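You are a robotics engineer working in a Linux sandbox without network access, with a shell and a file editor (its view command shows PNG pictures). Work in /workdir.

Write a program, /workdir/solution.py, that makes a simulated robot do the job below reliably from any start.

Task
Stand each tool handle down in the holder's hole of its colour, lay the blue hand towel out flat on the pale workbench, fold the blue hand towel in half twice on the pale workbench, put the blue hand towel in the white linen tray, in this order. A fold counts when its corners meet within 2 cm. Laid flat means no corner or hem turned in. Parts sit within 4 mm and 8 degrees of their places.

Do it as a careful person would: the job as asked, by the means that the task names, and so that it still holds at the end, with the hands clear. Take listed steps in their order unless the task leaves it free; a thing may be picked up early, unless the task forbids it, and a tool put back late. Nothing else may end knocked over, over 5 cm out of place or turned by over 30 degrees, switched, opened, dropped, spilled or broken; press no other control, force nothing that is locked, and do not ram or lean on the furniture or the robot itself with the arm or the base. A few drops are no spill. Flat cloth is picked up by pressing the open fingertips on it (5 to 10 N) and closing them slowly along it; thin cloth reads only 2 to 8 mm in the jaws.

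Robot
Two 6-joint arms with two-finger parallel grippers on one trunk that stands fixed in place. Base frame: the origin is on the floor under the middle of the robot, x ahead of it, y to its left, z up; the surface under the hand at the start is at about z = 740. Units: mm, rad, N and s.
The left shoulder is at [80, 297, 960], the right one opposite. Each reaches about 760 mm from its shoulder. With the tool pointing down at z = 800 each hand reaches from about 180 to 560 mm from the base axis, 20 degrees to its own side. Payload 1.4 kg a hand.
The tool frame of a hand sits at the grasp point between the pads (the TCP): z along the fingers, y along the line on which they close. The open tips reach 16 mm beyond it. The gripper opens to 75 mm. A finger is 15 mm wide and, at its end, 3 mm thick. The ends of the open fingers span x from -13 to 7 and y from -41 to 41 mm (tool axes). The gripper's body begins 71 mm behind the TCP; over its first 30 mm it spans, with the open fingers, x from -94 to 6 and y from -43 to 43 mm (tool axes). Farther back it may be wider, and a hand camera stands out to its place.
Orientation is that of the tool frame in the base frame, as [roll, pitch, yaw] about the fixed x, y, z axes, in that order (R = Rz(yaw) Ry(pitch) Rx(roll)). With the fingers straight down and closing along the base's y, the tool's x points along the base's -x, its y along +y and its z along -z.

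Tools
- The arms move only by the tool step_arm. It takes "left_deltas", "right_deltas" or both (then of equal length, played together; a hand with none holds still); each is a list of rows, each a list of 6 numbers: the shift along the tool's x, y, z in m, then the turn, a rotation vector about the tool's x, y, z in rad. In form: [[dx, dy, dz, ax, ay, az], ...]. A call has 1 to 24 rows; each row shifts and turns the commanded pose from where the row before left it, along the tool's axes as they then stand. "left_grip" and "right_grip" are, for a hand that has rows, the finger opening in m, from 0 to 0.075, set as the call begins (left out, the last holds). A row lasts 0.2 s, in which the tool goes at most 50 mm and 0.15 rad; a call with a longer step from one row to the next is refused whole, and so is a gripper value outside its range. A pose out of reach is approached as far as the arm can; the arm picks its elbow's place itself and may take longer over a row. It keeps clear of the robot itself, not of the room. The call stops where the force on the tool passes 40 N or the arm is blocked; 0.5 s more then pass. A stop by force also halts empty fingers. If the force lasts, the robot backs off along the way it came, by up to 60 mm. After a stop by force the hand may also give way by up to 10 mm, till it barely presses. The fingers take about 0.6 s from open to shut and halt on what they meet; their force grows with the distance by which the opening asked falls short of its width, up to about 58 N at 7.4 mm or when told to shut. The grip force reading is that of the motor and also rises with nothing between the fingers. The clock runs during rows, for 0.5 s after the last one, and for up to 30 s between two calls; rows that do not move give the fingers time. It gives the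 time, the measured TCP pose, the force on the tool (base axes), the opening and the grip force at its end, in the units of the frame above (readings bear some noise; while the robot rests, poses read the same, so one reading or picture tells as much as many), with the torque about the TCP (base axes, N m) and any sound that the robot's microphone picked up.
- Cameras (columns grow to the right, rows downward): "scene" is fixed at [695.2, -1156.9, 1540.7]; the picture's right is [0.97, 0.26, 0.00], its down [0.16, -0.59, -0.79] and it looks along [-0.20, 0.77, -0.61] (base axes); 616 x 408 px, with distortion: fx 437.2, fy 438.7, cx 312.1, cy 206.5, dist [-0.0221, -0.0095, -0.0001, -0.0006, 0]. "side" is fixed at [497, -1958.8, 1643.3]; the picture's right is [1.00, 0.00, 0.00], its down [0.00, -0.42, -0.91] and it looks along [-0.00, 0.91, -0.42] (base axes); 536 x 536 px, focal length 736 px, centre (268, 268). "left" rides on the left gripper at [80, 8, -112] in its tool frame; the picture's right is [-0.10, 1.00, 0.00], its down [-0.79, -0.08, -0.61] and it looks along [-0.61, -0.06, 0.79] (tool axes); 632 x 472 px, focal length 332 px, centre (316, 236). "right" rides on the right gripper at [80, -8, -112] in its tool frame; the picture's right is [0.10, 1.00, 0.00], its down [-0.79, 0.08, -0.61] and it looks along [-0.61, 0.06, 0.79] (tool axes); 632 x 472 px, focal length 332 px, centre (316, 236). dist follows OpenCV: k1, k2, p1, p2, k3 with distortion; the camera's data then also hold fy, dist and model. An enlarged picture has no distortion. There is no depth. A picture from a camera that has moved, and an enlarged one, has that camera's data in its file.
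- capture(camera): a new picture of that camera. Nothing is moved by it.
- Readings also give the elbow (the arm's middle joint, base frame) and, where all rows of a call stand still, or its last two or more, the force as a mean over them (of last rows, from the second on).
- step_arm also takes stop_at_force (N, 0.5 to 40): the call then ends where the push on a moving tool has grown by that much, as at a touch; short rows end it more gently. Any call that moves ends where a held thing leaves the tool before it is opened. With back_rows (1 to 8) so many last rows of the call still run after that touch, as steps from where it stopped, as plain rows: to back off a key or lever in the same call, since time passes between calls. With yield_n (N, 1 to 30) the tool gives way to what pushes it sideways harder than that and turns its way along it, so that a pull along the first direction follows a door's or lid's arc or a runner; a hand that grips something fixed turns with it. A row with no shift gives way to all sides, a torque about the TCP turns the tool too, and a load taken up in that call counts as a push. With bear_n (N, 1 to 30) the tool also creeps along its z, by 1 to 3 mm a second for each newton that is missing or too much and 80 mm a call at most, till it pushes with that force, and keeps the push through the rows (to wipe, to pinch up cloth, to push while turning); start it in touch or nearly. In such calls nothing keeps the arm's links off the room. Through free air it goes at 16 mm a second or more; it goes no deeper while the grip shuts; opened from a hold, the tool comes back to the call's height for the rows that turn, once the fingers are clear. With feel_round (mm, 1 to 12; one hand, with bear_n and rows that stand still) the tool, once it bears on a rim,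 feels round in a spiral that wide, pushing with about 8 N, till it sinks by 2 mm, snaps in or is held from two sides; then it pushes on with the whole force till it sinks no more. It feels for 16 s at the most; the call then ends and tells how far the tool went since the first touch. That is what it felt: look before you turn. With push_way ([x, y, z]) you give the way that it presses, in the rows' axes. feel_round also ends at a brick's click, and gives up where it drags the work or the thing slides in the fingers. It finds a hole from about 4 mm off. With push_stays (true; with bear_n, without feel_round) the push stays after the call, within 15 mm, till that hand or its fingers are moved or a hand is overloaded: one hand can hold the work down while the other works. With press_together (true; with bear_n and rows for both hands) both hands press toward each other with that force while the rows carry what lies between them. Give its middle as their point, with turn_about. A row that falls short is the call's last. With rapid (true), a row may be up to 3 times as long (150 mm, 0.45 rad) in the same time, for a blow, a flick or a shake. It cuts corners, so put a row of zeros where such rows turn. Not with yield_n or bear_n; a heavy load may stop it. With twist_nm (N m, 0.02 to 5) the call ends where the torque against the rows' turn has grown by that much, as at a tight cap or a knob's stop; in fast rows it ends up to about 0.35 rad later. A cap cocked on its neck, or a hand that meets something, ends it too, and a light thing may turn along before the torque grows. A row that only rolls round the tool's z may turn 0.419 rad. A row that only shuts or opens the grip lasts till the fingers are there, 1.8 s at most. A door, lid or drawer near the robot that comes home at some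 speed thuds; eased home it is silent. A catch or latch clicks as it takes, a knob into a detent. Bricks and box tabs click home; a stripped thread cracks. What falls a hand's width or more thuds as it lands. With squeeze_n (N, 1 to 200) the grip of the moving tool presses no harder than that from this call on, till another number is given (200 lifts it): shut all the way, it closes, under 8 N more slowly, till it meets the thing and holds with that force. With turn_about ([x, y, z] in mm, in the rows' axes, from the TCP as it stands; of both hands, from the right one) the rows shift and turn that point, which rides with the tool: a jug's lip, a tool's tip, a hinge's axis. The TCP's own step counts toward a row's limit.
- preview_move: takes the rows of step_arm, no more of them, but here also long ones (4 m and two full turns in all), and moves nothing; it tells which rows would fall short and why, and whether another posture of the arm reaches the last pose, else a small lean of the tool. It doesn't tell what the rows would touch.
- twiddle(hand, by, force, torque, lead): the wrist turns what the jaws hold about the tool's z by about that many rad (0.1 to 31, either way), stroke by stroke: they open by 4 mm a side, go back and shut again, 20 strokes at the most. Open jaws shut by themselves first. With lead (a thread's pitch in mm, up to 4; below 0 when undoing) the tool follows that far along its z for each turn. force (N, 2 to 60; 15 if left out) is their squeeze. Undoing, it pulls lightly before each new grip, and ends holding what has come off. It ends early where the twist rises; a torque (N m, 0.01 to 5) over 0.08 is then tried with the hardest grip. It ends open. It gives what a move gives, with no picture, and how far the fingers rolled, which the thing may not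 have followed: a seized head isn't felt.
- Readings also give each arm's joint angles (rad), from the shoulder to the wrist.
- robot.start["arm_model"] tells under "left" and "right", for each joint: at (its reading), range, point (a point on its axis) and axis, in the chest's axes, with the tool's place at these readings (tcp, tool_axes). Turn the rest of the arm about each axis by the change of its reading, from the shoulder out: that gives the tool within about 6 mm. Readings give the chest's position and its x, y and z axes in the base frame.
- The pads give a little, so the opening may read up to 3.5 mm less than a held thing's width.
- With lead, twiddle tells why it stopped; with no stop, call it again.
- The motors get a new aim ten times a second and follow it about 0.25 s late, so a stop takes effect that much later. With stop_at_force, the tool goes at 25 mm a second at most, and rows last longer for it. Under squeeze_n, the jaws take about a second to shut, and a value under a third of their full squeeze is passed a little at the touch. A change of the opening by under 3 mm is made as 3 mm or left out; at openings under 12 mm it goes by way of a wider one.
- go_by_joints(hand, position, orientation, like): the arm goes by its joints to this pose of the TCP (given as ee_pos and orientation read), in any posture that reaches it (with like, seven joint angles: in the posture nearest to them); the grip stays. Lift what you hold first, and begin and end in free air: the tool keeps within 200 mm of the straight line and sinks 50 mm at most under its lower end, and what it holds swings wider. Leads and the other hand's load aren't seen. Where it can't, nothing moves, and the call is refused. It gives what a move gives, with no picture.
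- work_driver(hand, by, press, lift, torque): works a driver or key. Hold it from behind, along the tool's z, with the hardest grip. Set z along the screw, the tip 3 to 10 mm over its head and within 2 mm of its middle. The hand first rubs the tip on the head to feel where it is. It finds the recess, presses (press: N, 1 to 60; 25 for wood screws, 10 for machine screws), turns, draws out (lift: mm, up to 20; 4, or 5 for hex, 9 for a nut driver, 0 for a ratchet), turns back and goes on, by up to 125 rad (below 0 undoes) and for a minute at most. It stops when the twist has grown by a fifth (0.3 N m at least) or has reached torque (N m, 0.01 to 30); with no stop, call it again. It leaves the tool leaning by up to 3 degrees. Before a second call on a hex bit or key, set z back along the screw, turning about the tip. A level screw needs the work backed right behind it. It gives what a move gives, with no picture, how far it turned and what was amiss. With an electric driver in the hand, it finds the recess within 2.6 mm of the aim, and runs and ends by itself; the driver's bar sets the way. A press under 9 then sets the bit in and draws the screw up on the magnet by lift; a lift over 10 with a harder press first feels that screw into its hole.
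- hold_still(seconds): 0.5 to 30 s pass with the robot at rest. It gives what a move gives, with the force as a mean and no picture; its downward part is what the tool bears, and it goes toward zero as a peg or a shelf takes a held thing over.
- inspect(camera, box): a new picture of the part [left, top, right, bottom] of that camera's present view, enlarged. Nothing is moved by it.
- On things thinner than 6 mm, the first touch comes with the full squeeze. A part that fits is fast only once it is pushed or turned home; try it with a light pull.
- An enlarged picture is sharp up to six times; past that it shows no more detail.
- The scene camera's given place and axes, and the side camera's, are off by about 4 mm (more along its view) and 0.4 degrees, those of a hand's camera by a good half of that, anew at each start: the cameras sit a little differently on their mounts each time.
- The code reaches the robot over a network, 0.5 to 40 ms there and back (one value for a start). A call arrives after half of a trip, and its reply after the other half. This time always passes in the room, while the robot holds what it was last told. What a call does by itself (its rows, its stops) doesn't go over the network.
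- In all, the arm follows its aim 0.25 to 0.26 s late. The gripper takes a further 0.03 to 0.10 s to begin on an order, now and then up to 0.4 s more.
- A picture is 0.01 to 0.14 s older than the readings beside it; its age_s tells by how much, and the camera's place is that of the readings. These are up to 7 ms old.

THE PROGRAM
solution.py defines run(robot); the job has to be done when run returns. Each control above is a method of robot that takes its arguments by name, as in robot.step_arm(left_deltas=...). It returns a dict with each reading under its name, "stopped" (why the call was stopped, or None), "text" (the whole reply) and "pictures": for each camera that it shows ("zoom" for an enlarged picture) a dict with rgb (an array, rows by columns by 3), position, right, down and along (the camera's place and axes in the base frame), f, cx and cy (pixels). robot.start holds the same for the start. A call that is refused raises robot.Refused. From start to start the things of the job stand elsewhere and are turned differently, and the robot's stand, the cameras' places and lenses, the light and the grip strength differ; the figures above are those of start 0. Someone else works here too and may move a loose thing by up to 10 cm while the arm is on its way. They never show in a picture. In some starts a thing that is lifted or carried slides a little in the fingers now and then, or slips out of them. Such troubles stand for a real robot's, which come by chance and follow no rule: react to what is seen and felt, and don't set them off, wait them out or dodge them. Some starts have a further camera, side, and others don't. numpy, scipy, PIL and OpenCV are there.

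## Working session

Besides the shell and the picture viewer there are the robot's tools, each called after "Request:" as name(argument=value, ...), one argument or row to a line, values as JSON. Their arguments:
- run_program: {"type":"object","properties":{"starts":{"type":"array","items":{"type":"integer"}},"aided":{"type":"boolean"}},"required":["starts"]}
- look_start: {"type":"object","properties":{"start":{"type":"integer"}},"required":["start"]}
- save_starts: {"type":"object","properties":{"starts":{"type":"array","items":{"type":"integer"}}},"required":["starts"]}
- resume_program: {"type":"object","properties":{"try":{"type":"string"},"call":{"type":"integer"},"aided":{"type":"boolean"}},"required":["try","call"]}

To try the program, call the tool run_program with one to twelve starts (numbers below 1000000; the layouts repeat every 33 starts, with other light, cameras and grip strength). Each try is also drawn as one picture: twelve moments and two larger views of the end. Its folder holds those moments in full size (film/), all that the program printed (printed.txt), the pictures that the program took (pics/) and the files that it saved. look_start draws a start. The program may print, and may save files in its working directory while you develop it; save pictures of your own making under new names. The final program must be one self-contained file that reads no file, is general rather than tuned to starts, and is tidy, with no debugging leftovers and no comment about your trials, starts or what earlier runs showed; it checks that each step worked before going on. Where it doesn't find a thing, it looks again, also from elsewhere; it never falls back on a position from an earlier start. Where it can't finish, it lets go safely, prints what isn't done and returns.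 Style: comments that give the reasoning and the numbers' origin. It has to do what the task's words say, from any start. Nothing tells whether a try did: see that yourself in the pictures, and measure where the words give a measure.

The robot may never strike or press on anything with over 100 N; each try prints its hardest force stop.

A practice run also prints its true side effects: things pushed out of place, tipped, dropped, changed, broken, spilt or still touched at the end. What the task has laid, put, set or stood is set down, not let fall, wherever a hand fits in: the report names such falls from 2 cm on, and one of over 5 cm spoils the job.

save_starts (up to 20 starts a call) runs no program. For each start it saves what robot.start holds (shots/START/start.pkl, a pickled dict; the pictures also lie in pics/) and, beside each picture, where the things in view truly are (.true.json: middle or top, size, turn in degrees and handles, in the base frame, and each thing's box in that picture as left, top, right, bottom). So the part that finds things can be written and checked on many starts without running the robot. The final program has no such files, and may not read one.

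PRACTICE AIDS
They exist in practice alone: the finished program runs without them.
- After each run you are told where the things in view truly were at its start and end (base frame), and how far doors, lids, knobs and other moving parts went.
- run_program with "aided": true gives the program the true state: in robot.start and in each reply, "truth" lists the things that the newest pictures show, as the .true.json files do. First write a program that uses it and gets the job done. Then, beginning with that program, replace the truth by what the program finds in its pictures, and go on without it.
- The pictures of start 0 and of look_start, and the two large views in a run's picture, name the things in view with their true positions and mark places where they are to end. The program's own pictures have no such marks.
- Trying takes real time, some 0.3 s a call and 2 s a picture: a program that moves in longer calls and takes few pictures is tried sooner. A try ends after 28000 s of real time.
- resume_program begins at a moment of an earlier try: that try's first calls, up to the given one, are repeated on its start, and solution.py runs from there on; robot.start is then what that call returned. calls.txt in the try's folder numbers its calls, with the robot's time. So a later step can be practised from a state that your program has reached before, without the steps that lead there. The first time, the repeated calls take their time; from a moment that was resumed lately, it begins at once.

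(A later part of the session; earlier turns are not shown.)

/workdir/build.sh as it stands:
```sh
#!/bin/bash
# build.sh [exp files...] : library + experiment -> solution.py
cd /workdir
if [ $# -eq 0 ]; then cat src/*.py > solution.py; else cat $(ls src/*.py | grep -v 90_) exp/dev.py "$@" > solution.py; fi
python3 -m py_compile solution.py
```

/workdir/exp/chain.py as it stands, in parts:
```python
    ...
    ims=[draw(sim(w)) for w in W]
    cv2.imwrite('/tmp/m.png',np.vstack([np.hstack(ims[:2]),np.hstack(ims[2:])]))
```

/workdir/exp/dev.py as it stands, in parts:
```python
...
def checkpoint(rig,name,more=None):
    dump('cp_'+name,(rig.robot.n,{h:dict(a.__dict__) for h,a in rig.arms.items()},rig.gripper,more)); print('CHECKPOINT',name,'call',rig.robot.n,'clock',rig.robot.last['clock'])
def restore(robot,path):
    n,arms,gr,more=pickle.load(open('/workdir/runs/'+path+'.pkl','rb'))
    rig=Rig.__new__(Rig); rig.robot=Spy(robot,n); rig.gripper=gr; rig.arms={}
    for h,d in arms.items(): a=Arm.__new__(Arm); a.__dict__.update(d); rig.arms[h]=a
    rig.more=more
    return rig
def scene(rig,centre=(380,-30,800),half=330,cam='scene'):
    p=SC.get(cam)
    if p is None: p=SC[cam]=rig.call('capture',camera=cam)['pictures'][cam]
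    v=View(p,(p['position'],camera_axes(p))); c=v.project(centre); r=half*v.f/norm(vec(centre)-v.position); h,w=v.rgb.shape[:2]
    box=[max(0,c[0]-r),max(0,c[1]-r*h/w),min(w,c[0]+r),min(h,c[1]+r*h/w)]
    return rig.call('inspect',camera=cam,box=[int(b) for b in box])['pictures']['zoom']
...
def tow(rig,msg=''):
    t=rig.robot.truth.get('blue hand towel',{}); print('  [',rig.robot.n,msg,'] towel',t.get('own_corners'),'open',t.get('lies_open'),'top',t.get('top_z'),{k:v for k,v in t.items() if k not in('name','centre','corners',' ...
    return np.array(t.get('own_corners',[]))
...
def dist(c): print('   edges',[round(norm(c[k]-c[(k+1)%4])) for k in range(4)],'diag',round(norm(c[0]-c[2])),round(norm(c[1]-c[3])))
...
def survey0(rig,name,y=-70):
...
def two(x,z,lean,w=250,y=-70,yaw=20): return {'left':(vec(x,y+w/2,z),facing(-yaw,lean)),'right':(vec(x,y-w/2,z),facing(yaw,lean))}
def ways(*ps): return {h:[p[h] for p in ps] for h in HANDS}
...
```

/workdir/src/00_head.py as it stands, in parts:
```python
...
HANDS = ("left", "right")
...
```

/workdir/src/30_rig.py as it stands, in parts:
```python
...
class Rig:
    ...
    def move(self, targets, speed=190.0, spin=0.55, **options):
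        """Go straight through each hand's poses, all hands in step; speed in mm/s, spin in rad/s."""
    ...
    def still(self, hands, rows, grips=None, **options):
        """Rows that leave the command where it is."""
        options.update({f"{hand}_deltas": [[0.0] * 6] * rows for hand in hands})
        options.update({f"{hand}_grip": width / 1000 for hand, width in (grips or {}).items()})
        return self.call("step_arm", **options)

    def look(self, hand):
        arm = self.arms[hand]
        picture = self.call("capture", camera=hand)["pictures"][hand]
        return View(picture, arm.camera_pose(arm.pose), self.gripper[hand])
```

```bash
cd /workdir; cat > v.sh <<'E'
#!/bin/bash
# v.sh [skip] : montage of the newest run's charts and pictures
d=$(ls -d /workdir/runs/* | tail -1); cd $d
python3 - "$@" <<'P'
import sys,glob,cv2,numpy as np
skip=int(sys.argv[1]) if len(sys.argv)>1 else 0
last=int(sys.argv[2]) if len(sys.argv)>2 else 999
fs=sorted(glob.glob('chart_*.png'))+[f for f in sorted(glob.glob('pics/*.png')) if not f.endswith(('_side.png','_scene.png'))][skip:last]
ims=[]
for f in fs:
    im=cv2.imread(f); s=min(474/im.shape[1],400/im.shape[0]); im=cv2.resize(im,None,fx=s,fy=s,interpolation=cv2.INTER_AREA)
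    c=np.zeros((400,474,3),np.uint8); c[:im.shape[0],:im.shape[1]]=im; cv2.putText(c,f.split('/')[-1],(3,12),0,.45,(0,255,255)); ims.append(c)
ims=ims[:20]
while len(ims)%4: ims.append(np.zeros_like(ims[0]))
cv2.imwrite('/tmp/m.png',np.vstack([np.hstack(ims[i:i+4]) for i in range(0,len(ims),4)]))
P
E
chmod +x v.sh; ./v.sh 1 -4; head -8 runs/015_start1/printed.txt
```

```text
   corner [184.9 -25.8] angle 99 inward -41 flaw 0.49
   corner [ 334.1 -231.9] angle 107 inward 104 flaw 2.11
-90.00500937088242 8.894063337063393 50.86681242237816 158.06246998868676
[200.1 -40.6] 4.4445269830904905 [ 327.4 -211.7] 59.46464120553246
   at [array([ -1.2,   1. , 759.6]), array([ -1.6,  -1.7, 760. ])]
  [ 39 lifted ] left [201.8 -46.6 790.6] F [-0.4  0.7 -2.4] open 2.2 9.7 lag [ -3.3 -15.  -15.    8.8   7.5   2.3] []
  [ 39 lifted ] right [ 330.5 -212.8  795.8] F [ 0.5 -0.4 -1.9] open 2.2 50.8 lag [ -1.1 -15.  -12.7   8.8  -7.5   5.9] []
  [ 41  ] towel [[438.0, -84.0, 741.0], [465.0, -171.0, 789.0], [338.0, -236.0, 768.0], [184.0, -43.0, 775.0]] open 0.32 top 795.0 {}
```

View /tmp/m.png

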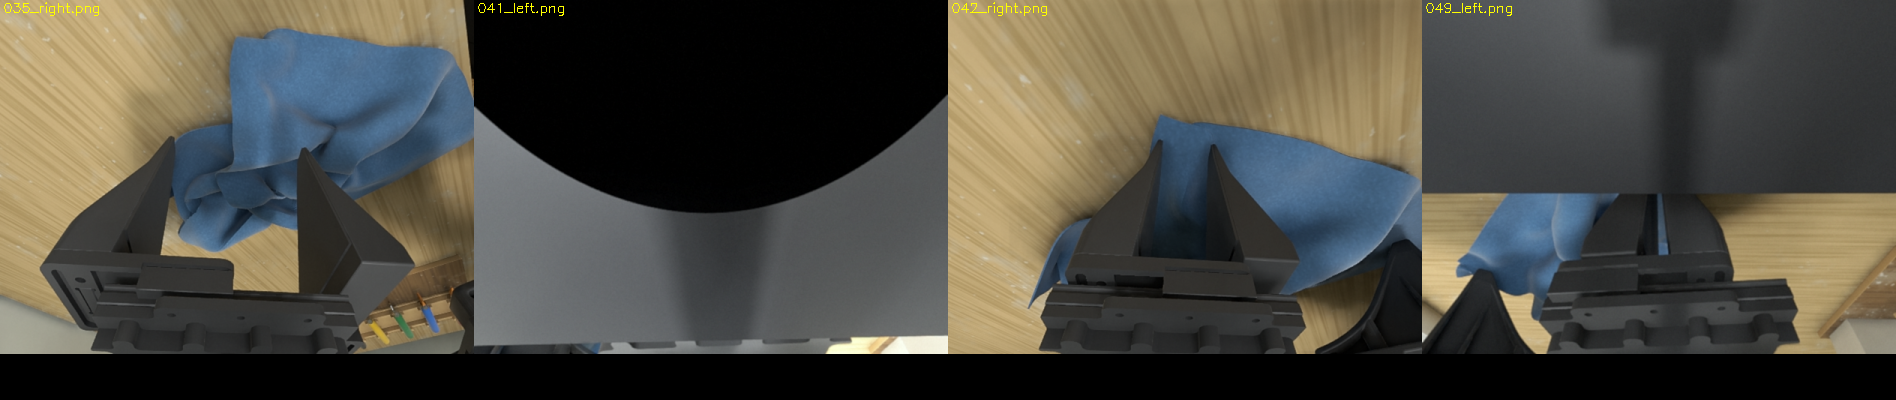

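```bash
cd /workdir; ./v.sh 5
```

```text
(no output)
```

View /tmp/m.png

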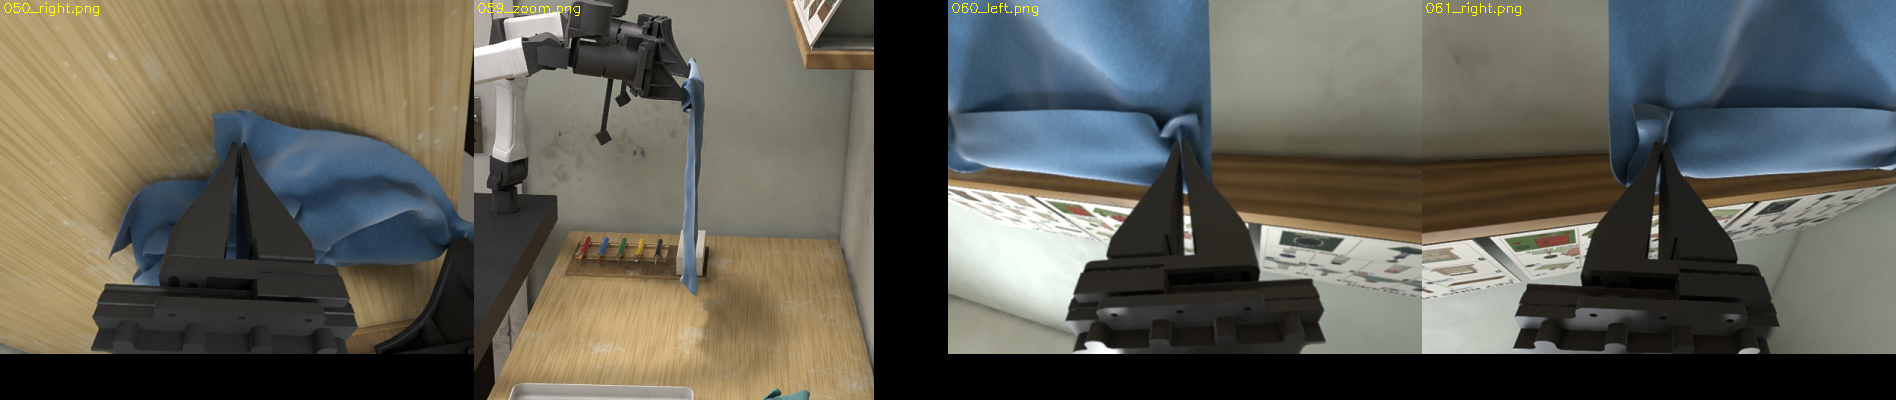

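```bash
cd /workdir; cat > exp/t10.py <<'E'
def run(robot):
    rig=restore(robot,'015_start1/cp_hang'); t=time.time(); w=246; y=-50
    rig.move(two(690,1160,88,w,y,yaw=18),speed=100); rig.still(HANDS,8); dist(tow(rig)); scene(rig,(500,-50,950),400,'side')
    rig.move(ways(two(690,1135,85,w,y,yaw=18),two(600,1070,65,w,y,yaw=15),two(290,800,0,w,y,yaw=0),two(255,775,-10,w,y,yaw=0)),speed=150)
    scene(rig,(450,-50,750),300); rig.look('left'); rig.look('right');  dist(tow(rig))
    checkpoint(rig,'down',w)
    rig.still(HANDS,4,grips={h:40 for h in HANDS}); rig.look('left'); rig.look('right')
    rig.move(two(255,850,0,w,y,yaw=0))
    survey0(rig,'a',y); checkpoint(rig,'laid'); print(time.time()-t)
E
./build.sh exp/t10.py
```

```text
(no output)
```

Request:
resume_program(
  try="015_start1",
  call=50,
  aided=true,
)

```text
start 1: the program ran to its end; ended at 79 s after 19 calls; force stops 0; side effects: none; picture: runs/016_start1/film.png
truly, at the start (base frame, mm): clay tool holder middle [512.0, 290.0, 771.0], turned -90.0 degrees; red round brush middle [252.0, 295.0, 767.0], turned 135.0 degrees; blue flat brush middle [297.0, 296.0, 767.0], turned 135.0 degrees; green loop tool middle [342.0, 293.0, 767.0], turned 134.0 degrees; yellow ball tool middle [387.0, 295.0, 767.0], turned 139.0 degrees; black paddle tool middle [432.0, 294.0, 767.0], turned 137.0 degrees; blue hand towel middle [371.0, -108.0, 757.0], its own corners [[438.0, -85.0, 741.0], [466.0, -171.0, 789.0], [339.0, -223.0, 741.0], [176.0, -31.0, 734.0]], 35% lying open; pale workbench top [532.0, -100.0, 740.0], turned -90.0 degrees; kit tray top [396.0, -505.0, 744.0], turned -87.0 degrees; tool rest middle [342.0, 324.0, 757.0], turned -90.0 degrees; tool board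 middle [387.0, 290.0, 744.0], turned -90.0 degrees
truly, at the end (base frame, mm): clay tool holder middle [512.0, 290.0, 771.0], turned -90.0 degrees; red round brush middle [252.0, 295.0, 767.0], turned 135.0 degrees; blue flat brush middle [297.0, 296.0, 767.0], turned 135.0 degrees; green loop tool middle [342.0, 293.0, 767.0], turned 134.0 degrees; yellow ball tool middle [387.0, 295.0, 767.0], turned 139.0 degrees; black paddle tool middle [432.0, 294.0, 767.0], turned 137.0 degrees; blue hand towel middle [470.0, -55.0, 742.0], its own corners [[704.0, 94.0, 747.0], [704.0, -196.0, 741.0], [242.0, -192.0, 741.0], [243.0, 73.0, 748.0]], 93% lying open; pale workbench top [532.0, -100.0, 740.0], turned -90.0 degrees; kit tray top [396.0, -505.0, 744.0], turned -87.0 degrees; white linen tray middle [396.0, -505.0, 755.0], turned -87.0 degrees; tool board middle [387.0, 290.0, 744.0], turned -90.0 degrees; tool rest middle [342.0, 324.0, 757.0], turned -90.0 degrees
  [ 52  ] towel [[699.0, 79.0, 790.0], [740.0, -188.0, 792.0], [722.0, -179.0, 1137.0], [704.0, 73.0, 1136.0]] open 0.06 top 1194.0 {}
   edges [270, 346, 253, 346] diag 433 433
  [ 59  ] towel [[704.0, 94.0, 747.0], [704.0, -196.0, 741.0], [242.0, -181.0, 748.0], [249.0, 68.0, 754.0]] open 0.91 top 765.0 {}
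   edges [290, 462, 249, 456] diag 538 526
CHECKPOINT down call 59 clock 72.4
  [ 69 a ] towel [[704.0, 94.0, 747.0], [704.0, -196.0, 741.0], [242.0, -192.0, 741.0], [243.0, 73.0, 748.0]] open 0.93 top 759.0 {}
   edges [290, 462, 265, 461] diag 543 534
   area 125172
CHECKPOINT laid call 69 clock 78.9
57.90553522109985
```

```bash
cd /workdir; ./v.sh 1
```

```text
(no output)
```

View /tmp/m.png

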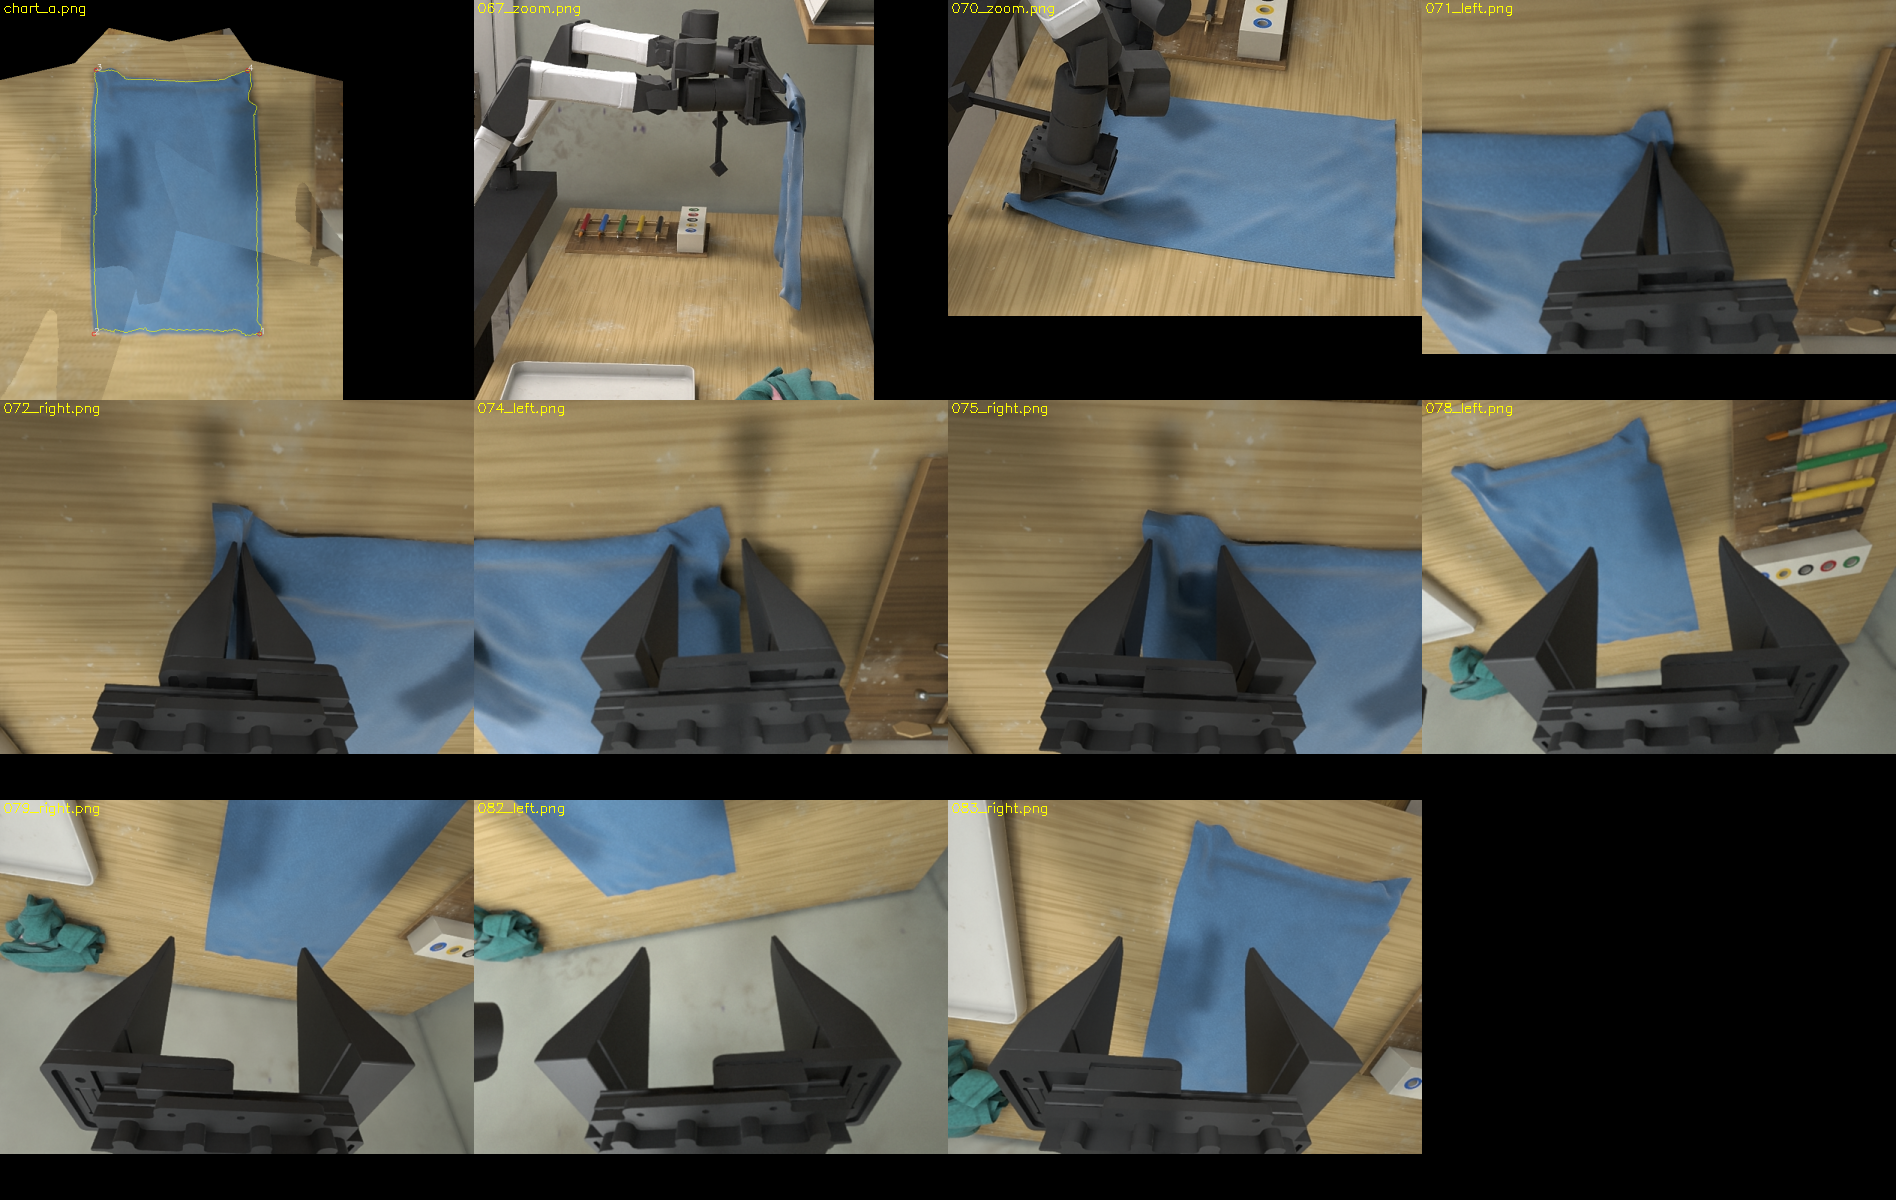

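```bash
cd /workdir; ls; ls src exp; wc -l src/* exp/*; cat build.sh v.sh
```

```text
__pycache__
build.sh
exp
mont.py
pics
runs
shots
solution.py
src
start0
v.sh
exp:
ba.py
ba2.py
ba3.py
ba4.py
ba5.py
base.py
cal1.py
cal2.py
chain.py
dev.py
fk.py
fr.py
lib.py
t1.py
t10.py
t2.py
t3.py
t4.py
t5.py
t6.py
t7.py
t8.py
t9.py
tips.py

src:
00_head.py
10_arm.py
20_view.py
30_rig.py
40_calib.py
60_towel_sight.py
   75 src/00_head.py
  137 src/10_arm.py
   84 src/20_view.py
   89 src/30_rig.py
  140 src/40_calib.py
   90 src/60_towel_sight.py
   27 exp/ba.py
   50 exp/ba2.py
   55 exp/ba3.py
   34 exp/ba4.py
   37 exp/ba5.py
   41 exp/base.py
   19 exp/cal1.py
   12 exp/cal2.py
   43 exp/chain.py
   99 exp/dev.py
   32 exp/fk.py
   19 exp/fr.py
    9 exp/lib.py
   18 exp/t1.py
    9 exp/t10.py
   31 exp/t2.py
   16 exp/t3.py
    3 exp/t4.py
   16 exp/t5.py
   20 exp/t6.py
   14 exp/t7.py
   26 exp/t8.py
   19 exp/t9.py
   19 exp/tips.py
 1283 total
#!/bin/bash
# build.sh [exp files...] : library + experiment -> solution.py
cd /workdir
if [ $# -eq 0 ]; then cat src/*.py > solution.py; else cat $(ls src/*.py | grep -v 90_) exp/dev.py "$@" > solution.py; fi
python3 -m py_compile solution.py
#!/bin/bash
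# v.sh [skip] : montage of the newest run's charts and pictures
d=$(ls -d /workdir/runs/* | tail -1); cd $d
python3 - "$@" <<'P'
import sys,glob,cv2,numpy as np
skip=int(sys.argv[1]) if len(sys.argv)>1 else 0
last=int(sys.argv[2]) if len(sys.argv)>2 else 999
fs=sorted(glob.glob('chart_*.png'))+[f for f in sorted(glob.glob('pics/*.png')) if not f.endswith(('_side.png','_scene.png'))][skip:last]
ims=[]
for f in fs:
    im=cv2.imread(f); s=min(474/im.shape[1],400/im.shape[0]); im=cv2.resize(im,None,fx=s,fy=s,interpolation=cv2.INTER_AREA)
    c=np.zeros((400,474,3),np.uint8); c[:im.shape[0],:im.shape[1]]=im; cv2.putText(c,f.split('/')[-1],(3,12),0,.45,(0,255,255)); ims.append(c)
ims=ims[:20]
while len(ims)%4: ims.append(np.zeros_like(ims[0]))
cv2.imwrite('/tmp/m.png',np.vstack([np.hstack(ims[i:i+4]) for i in range(0,len(ims),4)]))
P
```

```bash
cd /workdir; cat src/00_head.py src/10_arm.py src/20_view.py
```

```text
"""Stand five clay tools in their holder, then spread, fold twice and put away a hand towel.

Units are mm, rad and N in the robot's base frame.  A pose is a pair (point, rotation matrix).
"""
import itertools

import cv2
import numpy as np
from scipy import ndimage, optimize

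HANDS = ("left", "right")
BENCH = 740.0       # height of the bench top; the calibration pins the frame to it
TIP = 16.0          # the fingertips reach this far beyond the TCP
UP = np.array([0.0, 0.0, 1.0])


class Failed(Exception):
    """A step could not be done."""


class OutOfReach(Failed):
    """No posture of the arm gives the pose."""


# ---------------------------------------------------------------- geometry

def vec(*parts):
    return np.hstack(parts).astype(float)


def norm(v):
    return float(np.linalg.norm(v))


def unit(v):
    return np.asarray(v, float) / max(norm(v), 1e-9)


def turn(rotvec):
    return cv2.Rodrigues(np.asarray(rotvec, float))[0]


def rotvec(rotation):
    axis = 0.5 * vec(rotation[2, 1] - rotation[1, 2], rotation[0, 2] - rotation[2, 0], rotation[1, 0] - rotation[0, 1])
    sine, cosine = norm(axis), 0.5 * (np.trace(rotation) - 1)
    if sine < 1e-4 and cosine < 0:
        return cv2.Rodrigues(np.ascontiguousarray(rotation))[0].ravel()
    return unit(axis) * np.arctan2(sine, cosine)


def heading(v):
    """Direction of a vector in plan, in degrees from the base's x axis."""
    return float(np.degrees(np.arctan2(v[1], v[0])))


def toward(degrees):
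    return vec(np.cos(np.radians(degrees)), np.sin(np.radians(degrees)))


def wrap(degrees):
    return (degrees + 180.0) % 360.0 - 180.0


def facing(yaw, lean=0.0):
    """Fingers down, the hand's camera looking toward `yaw`, the fingers leaning that way by `lean` (degrees)."""
    return turn([0, 0, np.radians(yaw)]) @ turn([0, -np.radians(lean), 0]) @ np.diag([-1.0, 1.0, -1.0])


def between(a, b, share):
    return a[0] + share * (b[0] - a[0]), a[1] @ turn(share * rotvec(a[1].T @ b[1]))


def raised(pose, height):
    return pose[0] + height * UP, pose[1]


# ---------------------------------------------------------------- the arms

class Arm:
    """Kinematics of one arm: as its motors read (nominal), and as it truly stands."""

    JOINTS = [0, 1, 3, 4, 5, 6]     # the third of the seven listed joints is a dummy
    # Measured on this arm: how far each motor trails its command (friction), how far the link trails
    # the motor (gear play), and how far it bends per N m of its own weight.
    FRICTION = np.array([5.0, 12.0, 12.0, 7.0, 6.0, 6.0]) * 1e-3
    PLAY = np.radians([0.15, 0.06, 0.02, 0.08, 0.06, 0.10])
    FLEX = np.radians([0.0, 0.04, 0.10, 0.50, 0.85, 0.50])
    MASSES = np.array([1.2, 1.0, 0.45, 0.4, 0.7])       # kg, upper arm to gripper
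    # Spread of the errors that differ at each start: joint zeros, the base's shift and tilt,
    # the camera's shift and turn on its mount.
    SPREAD = vec(np.radians([0.3, 0.4, 0.4, 3.0, 3.0, 3.0]), [12.0] * 3, np.radians([0.4, 0.6]),
                 [2.5] * 3, np.radians([0.25] * 3))

    def __init__(self, hand, start):
        model = start["arm_model"][hand]
        self.hand = hand
        self.side = 1.0 if hand == "left" else -1.0
        self.zero = np.array(model["at"])[self.JOINTS]
        self.limits = np.array(model["range"])[self.JOINTS]
        self.axes = np.array([unit(model["axis"][j]) for j in self.JOINTS])
        self.points = np.array(model["point"])[self.JOINTS] + start["chest position"]
        self.home = vec(model["tcp"]) + start["chest position"], turn(rotvec(np.array(model["tool_axes"]).T))
        self.errors = np.zeros(len(self.SPREAD))
        self.read(start)
        self.command = self.q.copy()        # the joint angles that the motors are told, as far as known
        picture = start["pictures"][hand]
        point, rotation = self.chain(self.q)[:2]
        self.mount = rotation.T @ (picture["position"] - point), turn(rotvec(rotation.T @ camera_axes(picture)))

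    def chain(self, q):
        """TCP point and rotation, and each joint's point and axis, for these angles."""
        rotation, shift = np.eye(3), np.zeros(3)
        points, axes = np.empty((6, 3)), np.empty((6, 3))
        for j in range(6):
            points[j], axes[j] = rotation @ self.points[j] + shift, rotation @ self.axes[j]
            rotation = rotation @ turn(self.axes[j] * (q[j] - self.zero[j]))
            shift = points[j] - rotation @ self.points[j]
        return rotation @ self.home[0] + shift, rotation @ self.home[1], points, axes

    def bend(self, q):
        tcp, _, points, axes = self.chain(q)
        centres = np.array([(points[1] + points[2]) / 2, (points[2] + points[3]) / 2, (points[3] + points[4]) / 2,
                            points[5], 0.6 * points[5] + 0.4 * tcp])
        torque = np.zeros(6)
        for j in range(1, 6):
            lever = self.MASSES[j - 1:] @ (centres[j - 1:] - points[j])
            torque[j] = 9.81e-3 * (lever[0] * axes[j, 1] - lever[1] * axes[j, 0])
        return self.FLEX * torque

    def links(self):
        """Link angles as they stand now, but for the unknown joint zeros."""
        return self.q + self.bend(self.q) - self.PLAY * np.clip((self.command - self.q) / self.FRICTION, -1, 1)

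    def true_pose(self, links, errors=None):
        errors = self.errors if errors is None else errors
        point, rotation = self.chain(links + errors[:6])[:2]
        tilt = turn(vec(errors[9:11], 0))
        return tilt @ (point - self.points[0]) + self.points[0] + errors[6:9], tilt @ rotation

    def true_mount(self, errors=None):
        errors = self.errors if errors is None else errors
        return self.mount[0] + errors[11:14], turn(errors[14:17]) @ self.mount[1]

    def camera_pose(self, pose, errors=None):
        offset, axes = self.true_mount(errors)
        return pose[0] + pose[1] @ offset, pose[1] @ axes

    @property
    def pose(self):
        return self.true_pose(self.links())

    def invert(self, pose, q):
        """Newton's method on the nominal chain, from the posture q."""
        q = q.copy()
        for _ in range(25):
            point, rotation, points, axes = self.chain(q)
            miss = vec(pose[0] - point, 200 * rotvec(pose[1] @ rotation.T))
            if norm(miss) < 0.02:
                return q
            jacobian = np.vstack([np.cross(axes, point - points).T, 200 * axes.T])
            step = np.linalg.solve(jacobian.T @ jacobian + 4 * np.eye(6), jacobian.T @ miss)
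            q += step * min(1.0, 0.5 / np.abs(step).max())
        raise OutOfReach(f"the {self.hand} hand can't reach {np.round(pose[0])}")

    def solve(self, pose, seed=None, margin=0.03):
        """Motor angles that truly put the TCP at the pose."""
        tilt = turn(vec(self.errors[9:11], 0))
        nominal = tilt.T @ (pose[0] - self.points[0] - self.errors[6:9]) + self.points[0], tilt.T @ pose[1]
        q = self.invert(nominal, self.q if seed is None else seed) - self.errors[:6]
        q -= self.bend(q)
        # The elbow is straight at 0.24 rad; near there the hand can no longer be steered.
        if q[2] < 0.45 or np.any(q < self.limits[:, 0] + margin) or np.any(q > self.limits[:, 1] - margin):
            raise OutOfReach(f"the {self.hand} hand can't reach {np.round(pose[0])}")
        return q

    def reaches(self, *poses):
        q = vec(0.4, 0.4, 1.6, 1.0, 1.57, 0.2)      # a middling posture
        try:
            for pose in poses:
                q = self.solve(pose, q, margin=0.07)
        except OutOfReach:
            return False
        return True

    def read(self, reply):
        """Take up a reply's readings.  The pose is given more finely than the angles, so they come from it."""
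        roll, pitch, yaw = reply[f"{self.hand}_orientation"]
        pose = vec(reply[f"{self.hand}_ee_pos"]), turn([0, 0, yaw]) @ turn([0, pitch, 0]) @ turn([roll, 0, 0])
        self.q = np.array(reply[f"{self.hand}_joint angles"])[self.JOINTS]
        try:
            self.q = self.invert(pose, self.q)
        except OutOfReach:
            pass
        self.opening = reply[f"{self.hand}_opening"]
        self.force = vec(reply.get(f"{self.hand}_mean force", reply[f"{self.hand}_force"]))

    def commands(self, poses):
        """Motor commands along the poses, each joint led by its friction and play the way that it moves."""
        q, lead, out = self.q, self.command - self.q, []
        for pose in poses:
            ahead = self.solve(pose, q)
            moves = np.abs(ahead - q) > self.PLAY + 0.0008
            lead = np.where(moves, (self.FRICTION + self.PLAY) * np.sign(ahead - q), lead)
            q = np.where(moves, ahead, q)
            out.append(q + lead)
        return out

    def row(self, a, b):
        """The row of step_arm that takes the command from the angles a to b."""
        (p, r), (p2, r2) = self.chain(a)[:2], self.chain(b)[:2]
        return vec(r.T @ (p2 - p) / 1000, rotvec(r.T @ r2))


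# ---------------------------------------------------------------- pictures

def camera_axes(picture):
    return np.array([picture["right"], picture["down"], picture["along"]]).T


class View:
    """A picture without distortion, and the true pose of its camera."""

    def __init__(self, picture, pose, hidden=None):
        self.rgb = np.ascontiguousarray(picture["rgb"][..., :3])
        self.f = picture["f"]
        self.centre = vec(picture["cx"], picture["cy"]) - 0.5      # pixel centres lie at whole numbers here
        self.position, self.axes = pose
        self.hidden = np.zeros(self.rgb.shape[:2], bool) if hidden is None else hidden

    def project(self, points):
        local = (np.asarray(points, float) - self.position) @ self.axes
        return self.f * local[..., :2] / np.maximum(local[..., 2:], 1e-3) + self.centre

    def rays(self, pixels):
        flat = (np.asarray(pixels, float) - self.centre) / self.f
        return np.concatenate([flat, np.ones(flat.shape[:-1] + (1,))], -1) @ self.axes.T

    def at_height(self, pixels, z):
        rays = self.rays(pixels)
        return self.position + rays * (z - self.position[2]) / np.minimum(rays[..., 2:], -1e-3)

    def plan(self, grid, z=BENCH, image=None):
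        """The picture as if it lay in the level plane z, on the grid; and which cells it shows."""
        to_camera = self.axes.T @ np.column_stack([[0, grid.step, 0], [grid.step, 0, 0], vec(grid.low, z) - self.position])
        mapping = np.array([[self.f, 0, self.centre[0]], [0, self.f, self.centre[1]], [0, 0, 1]]) @ to_camera
        size = grid.shape[::-1]
        plan = cv2.warpPerspective(self.rgb if image is None else image, mapping, size,
                                   flags=cv2.INTER_LINEAR | cv2.WARP_INVERSE_MAP, borderMode=cv2.BORDER_REPLICATE)
        shown = np.pad(~self.hidden[2:-2, 2:-2], 2).astype(np.uint8)
        seen = cv2.warpPerspective(shown, mapping, size, flags=cv2.INTER_NEAREST | cv2.WARP_INVERSE_MAP) > 0
        depth = to_camera[2, 0] * np.arange(size[0]) + to_camera[2, 1] * np.arange(size[1])[:, None] + to_camera[2, 2]
        return plan, seen & (depth > 1)


class Grid:
    """Cells on a level plane; rows run along x, columns along y."""

    def __init__(self, low, high, step):
        self.low, self.step = vec(low)[:2], step
        self.shape = tuple(int(n) for n in np.ceil((vec(high)[:2] - self.low) / step))

    def place(self, pixels):
        """From (column, row) to (x, y)."""
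        return self.low + self.step * np.asarray(pixels, float)[..., ::-1]

    def pixel(self, places):
        return ((np.asarray(places, float)[..., :2] - self.low) / self.step)[..., ::-1]

    def places(self):
        return self.low + self.step * np.moveaxis(np.indices(self.shape), 0, -1)


def disc(radius):
    return cv2.getStructuringElement(cv2.MORPH_ELLIPSE, (2 * int(radius) + 1,) * 2)


def grown(mask, radius):
    return cv2.dilate(mask.astype(np.uint8), disc(radius)) > 0


def shrunk(mask, radius):
    return cv2.erode(mask.astype(np.uint8), disc(radius)) > 0


def patches(mask, least=1):
    """The connected parts of a mask with at least so many cells, largest first."""
    count, labels, stats, _ = cv2.connectedComponentsWithStats(mask.astype(np.uint8))
    order = sorted(range(1, count), key=lambda k: -stats[k, cv2.CC_STAT_AREA])
    return [labels == k for k in order if stats[k, cv2.CC_STAT_AREA] >= least]


def outline(mask):
    """The longest outer contour, as (column, row)."""
    contours = cv2.findContours(mask.astype(np.uint8), cv2.RETR_EXTERNAL, cv2.CHAIN_APPROX_NONE)[0]
    return max(contours, key=len)[:, 0].astype(float)
```

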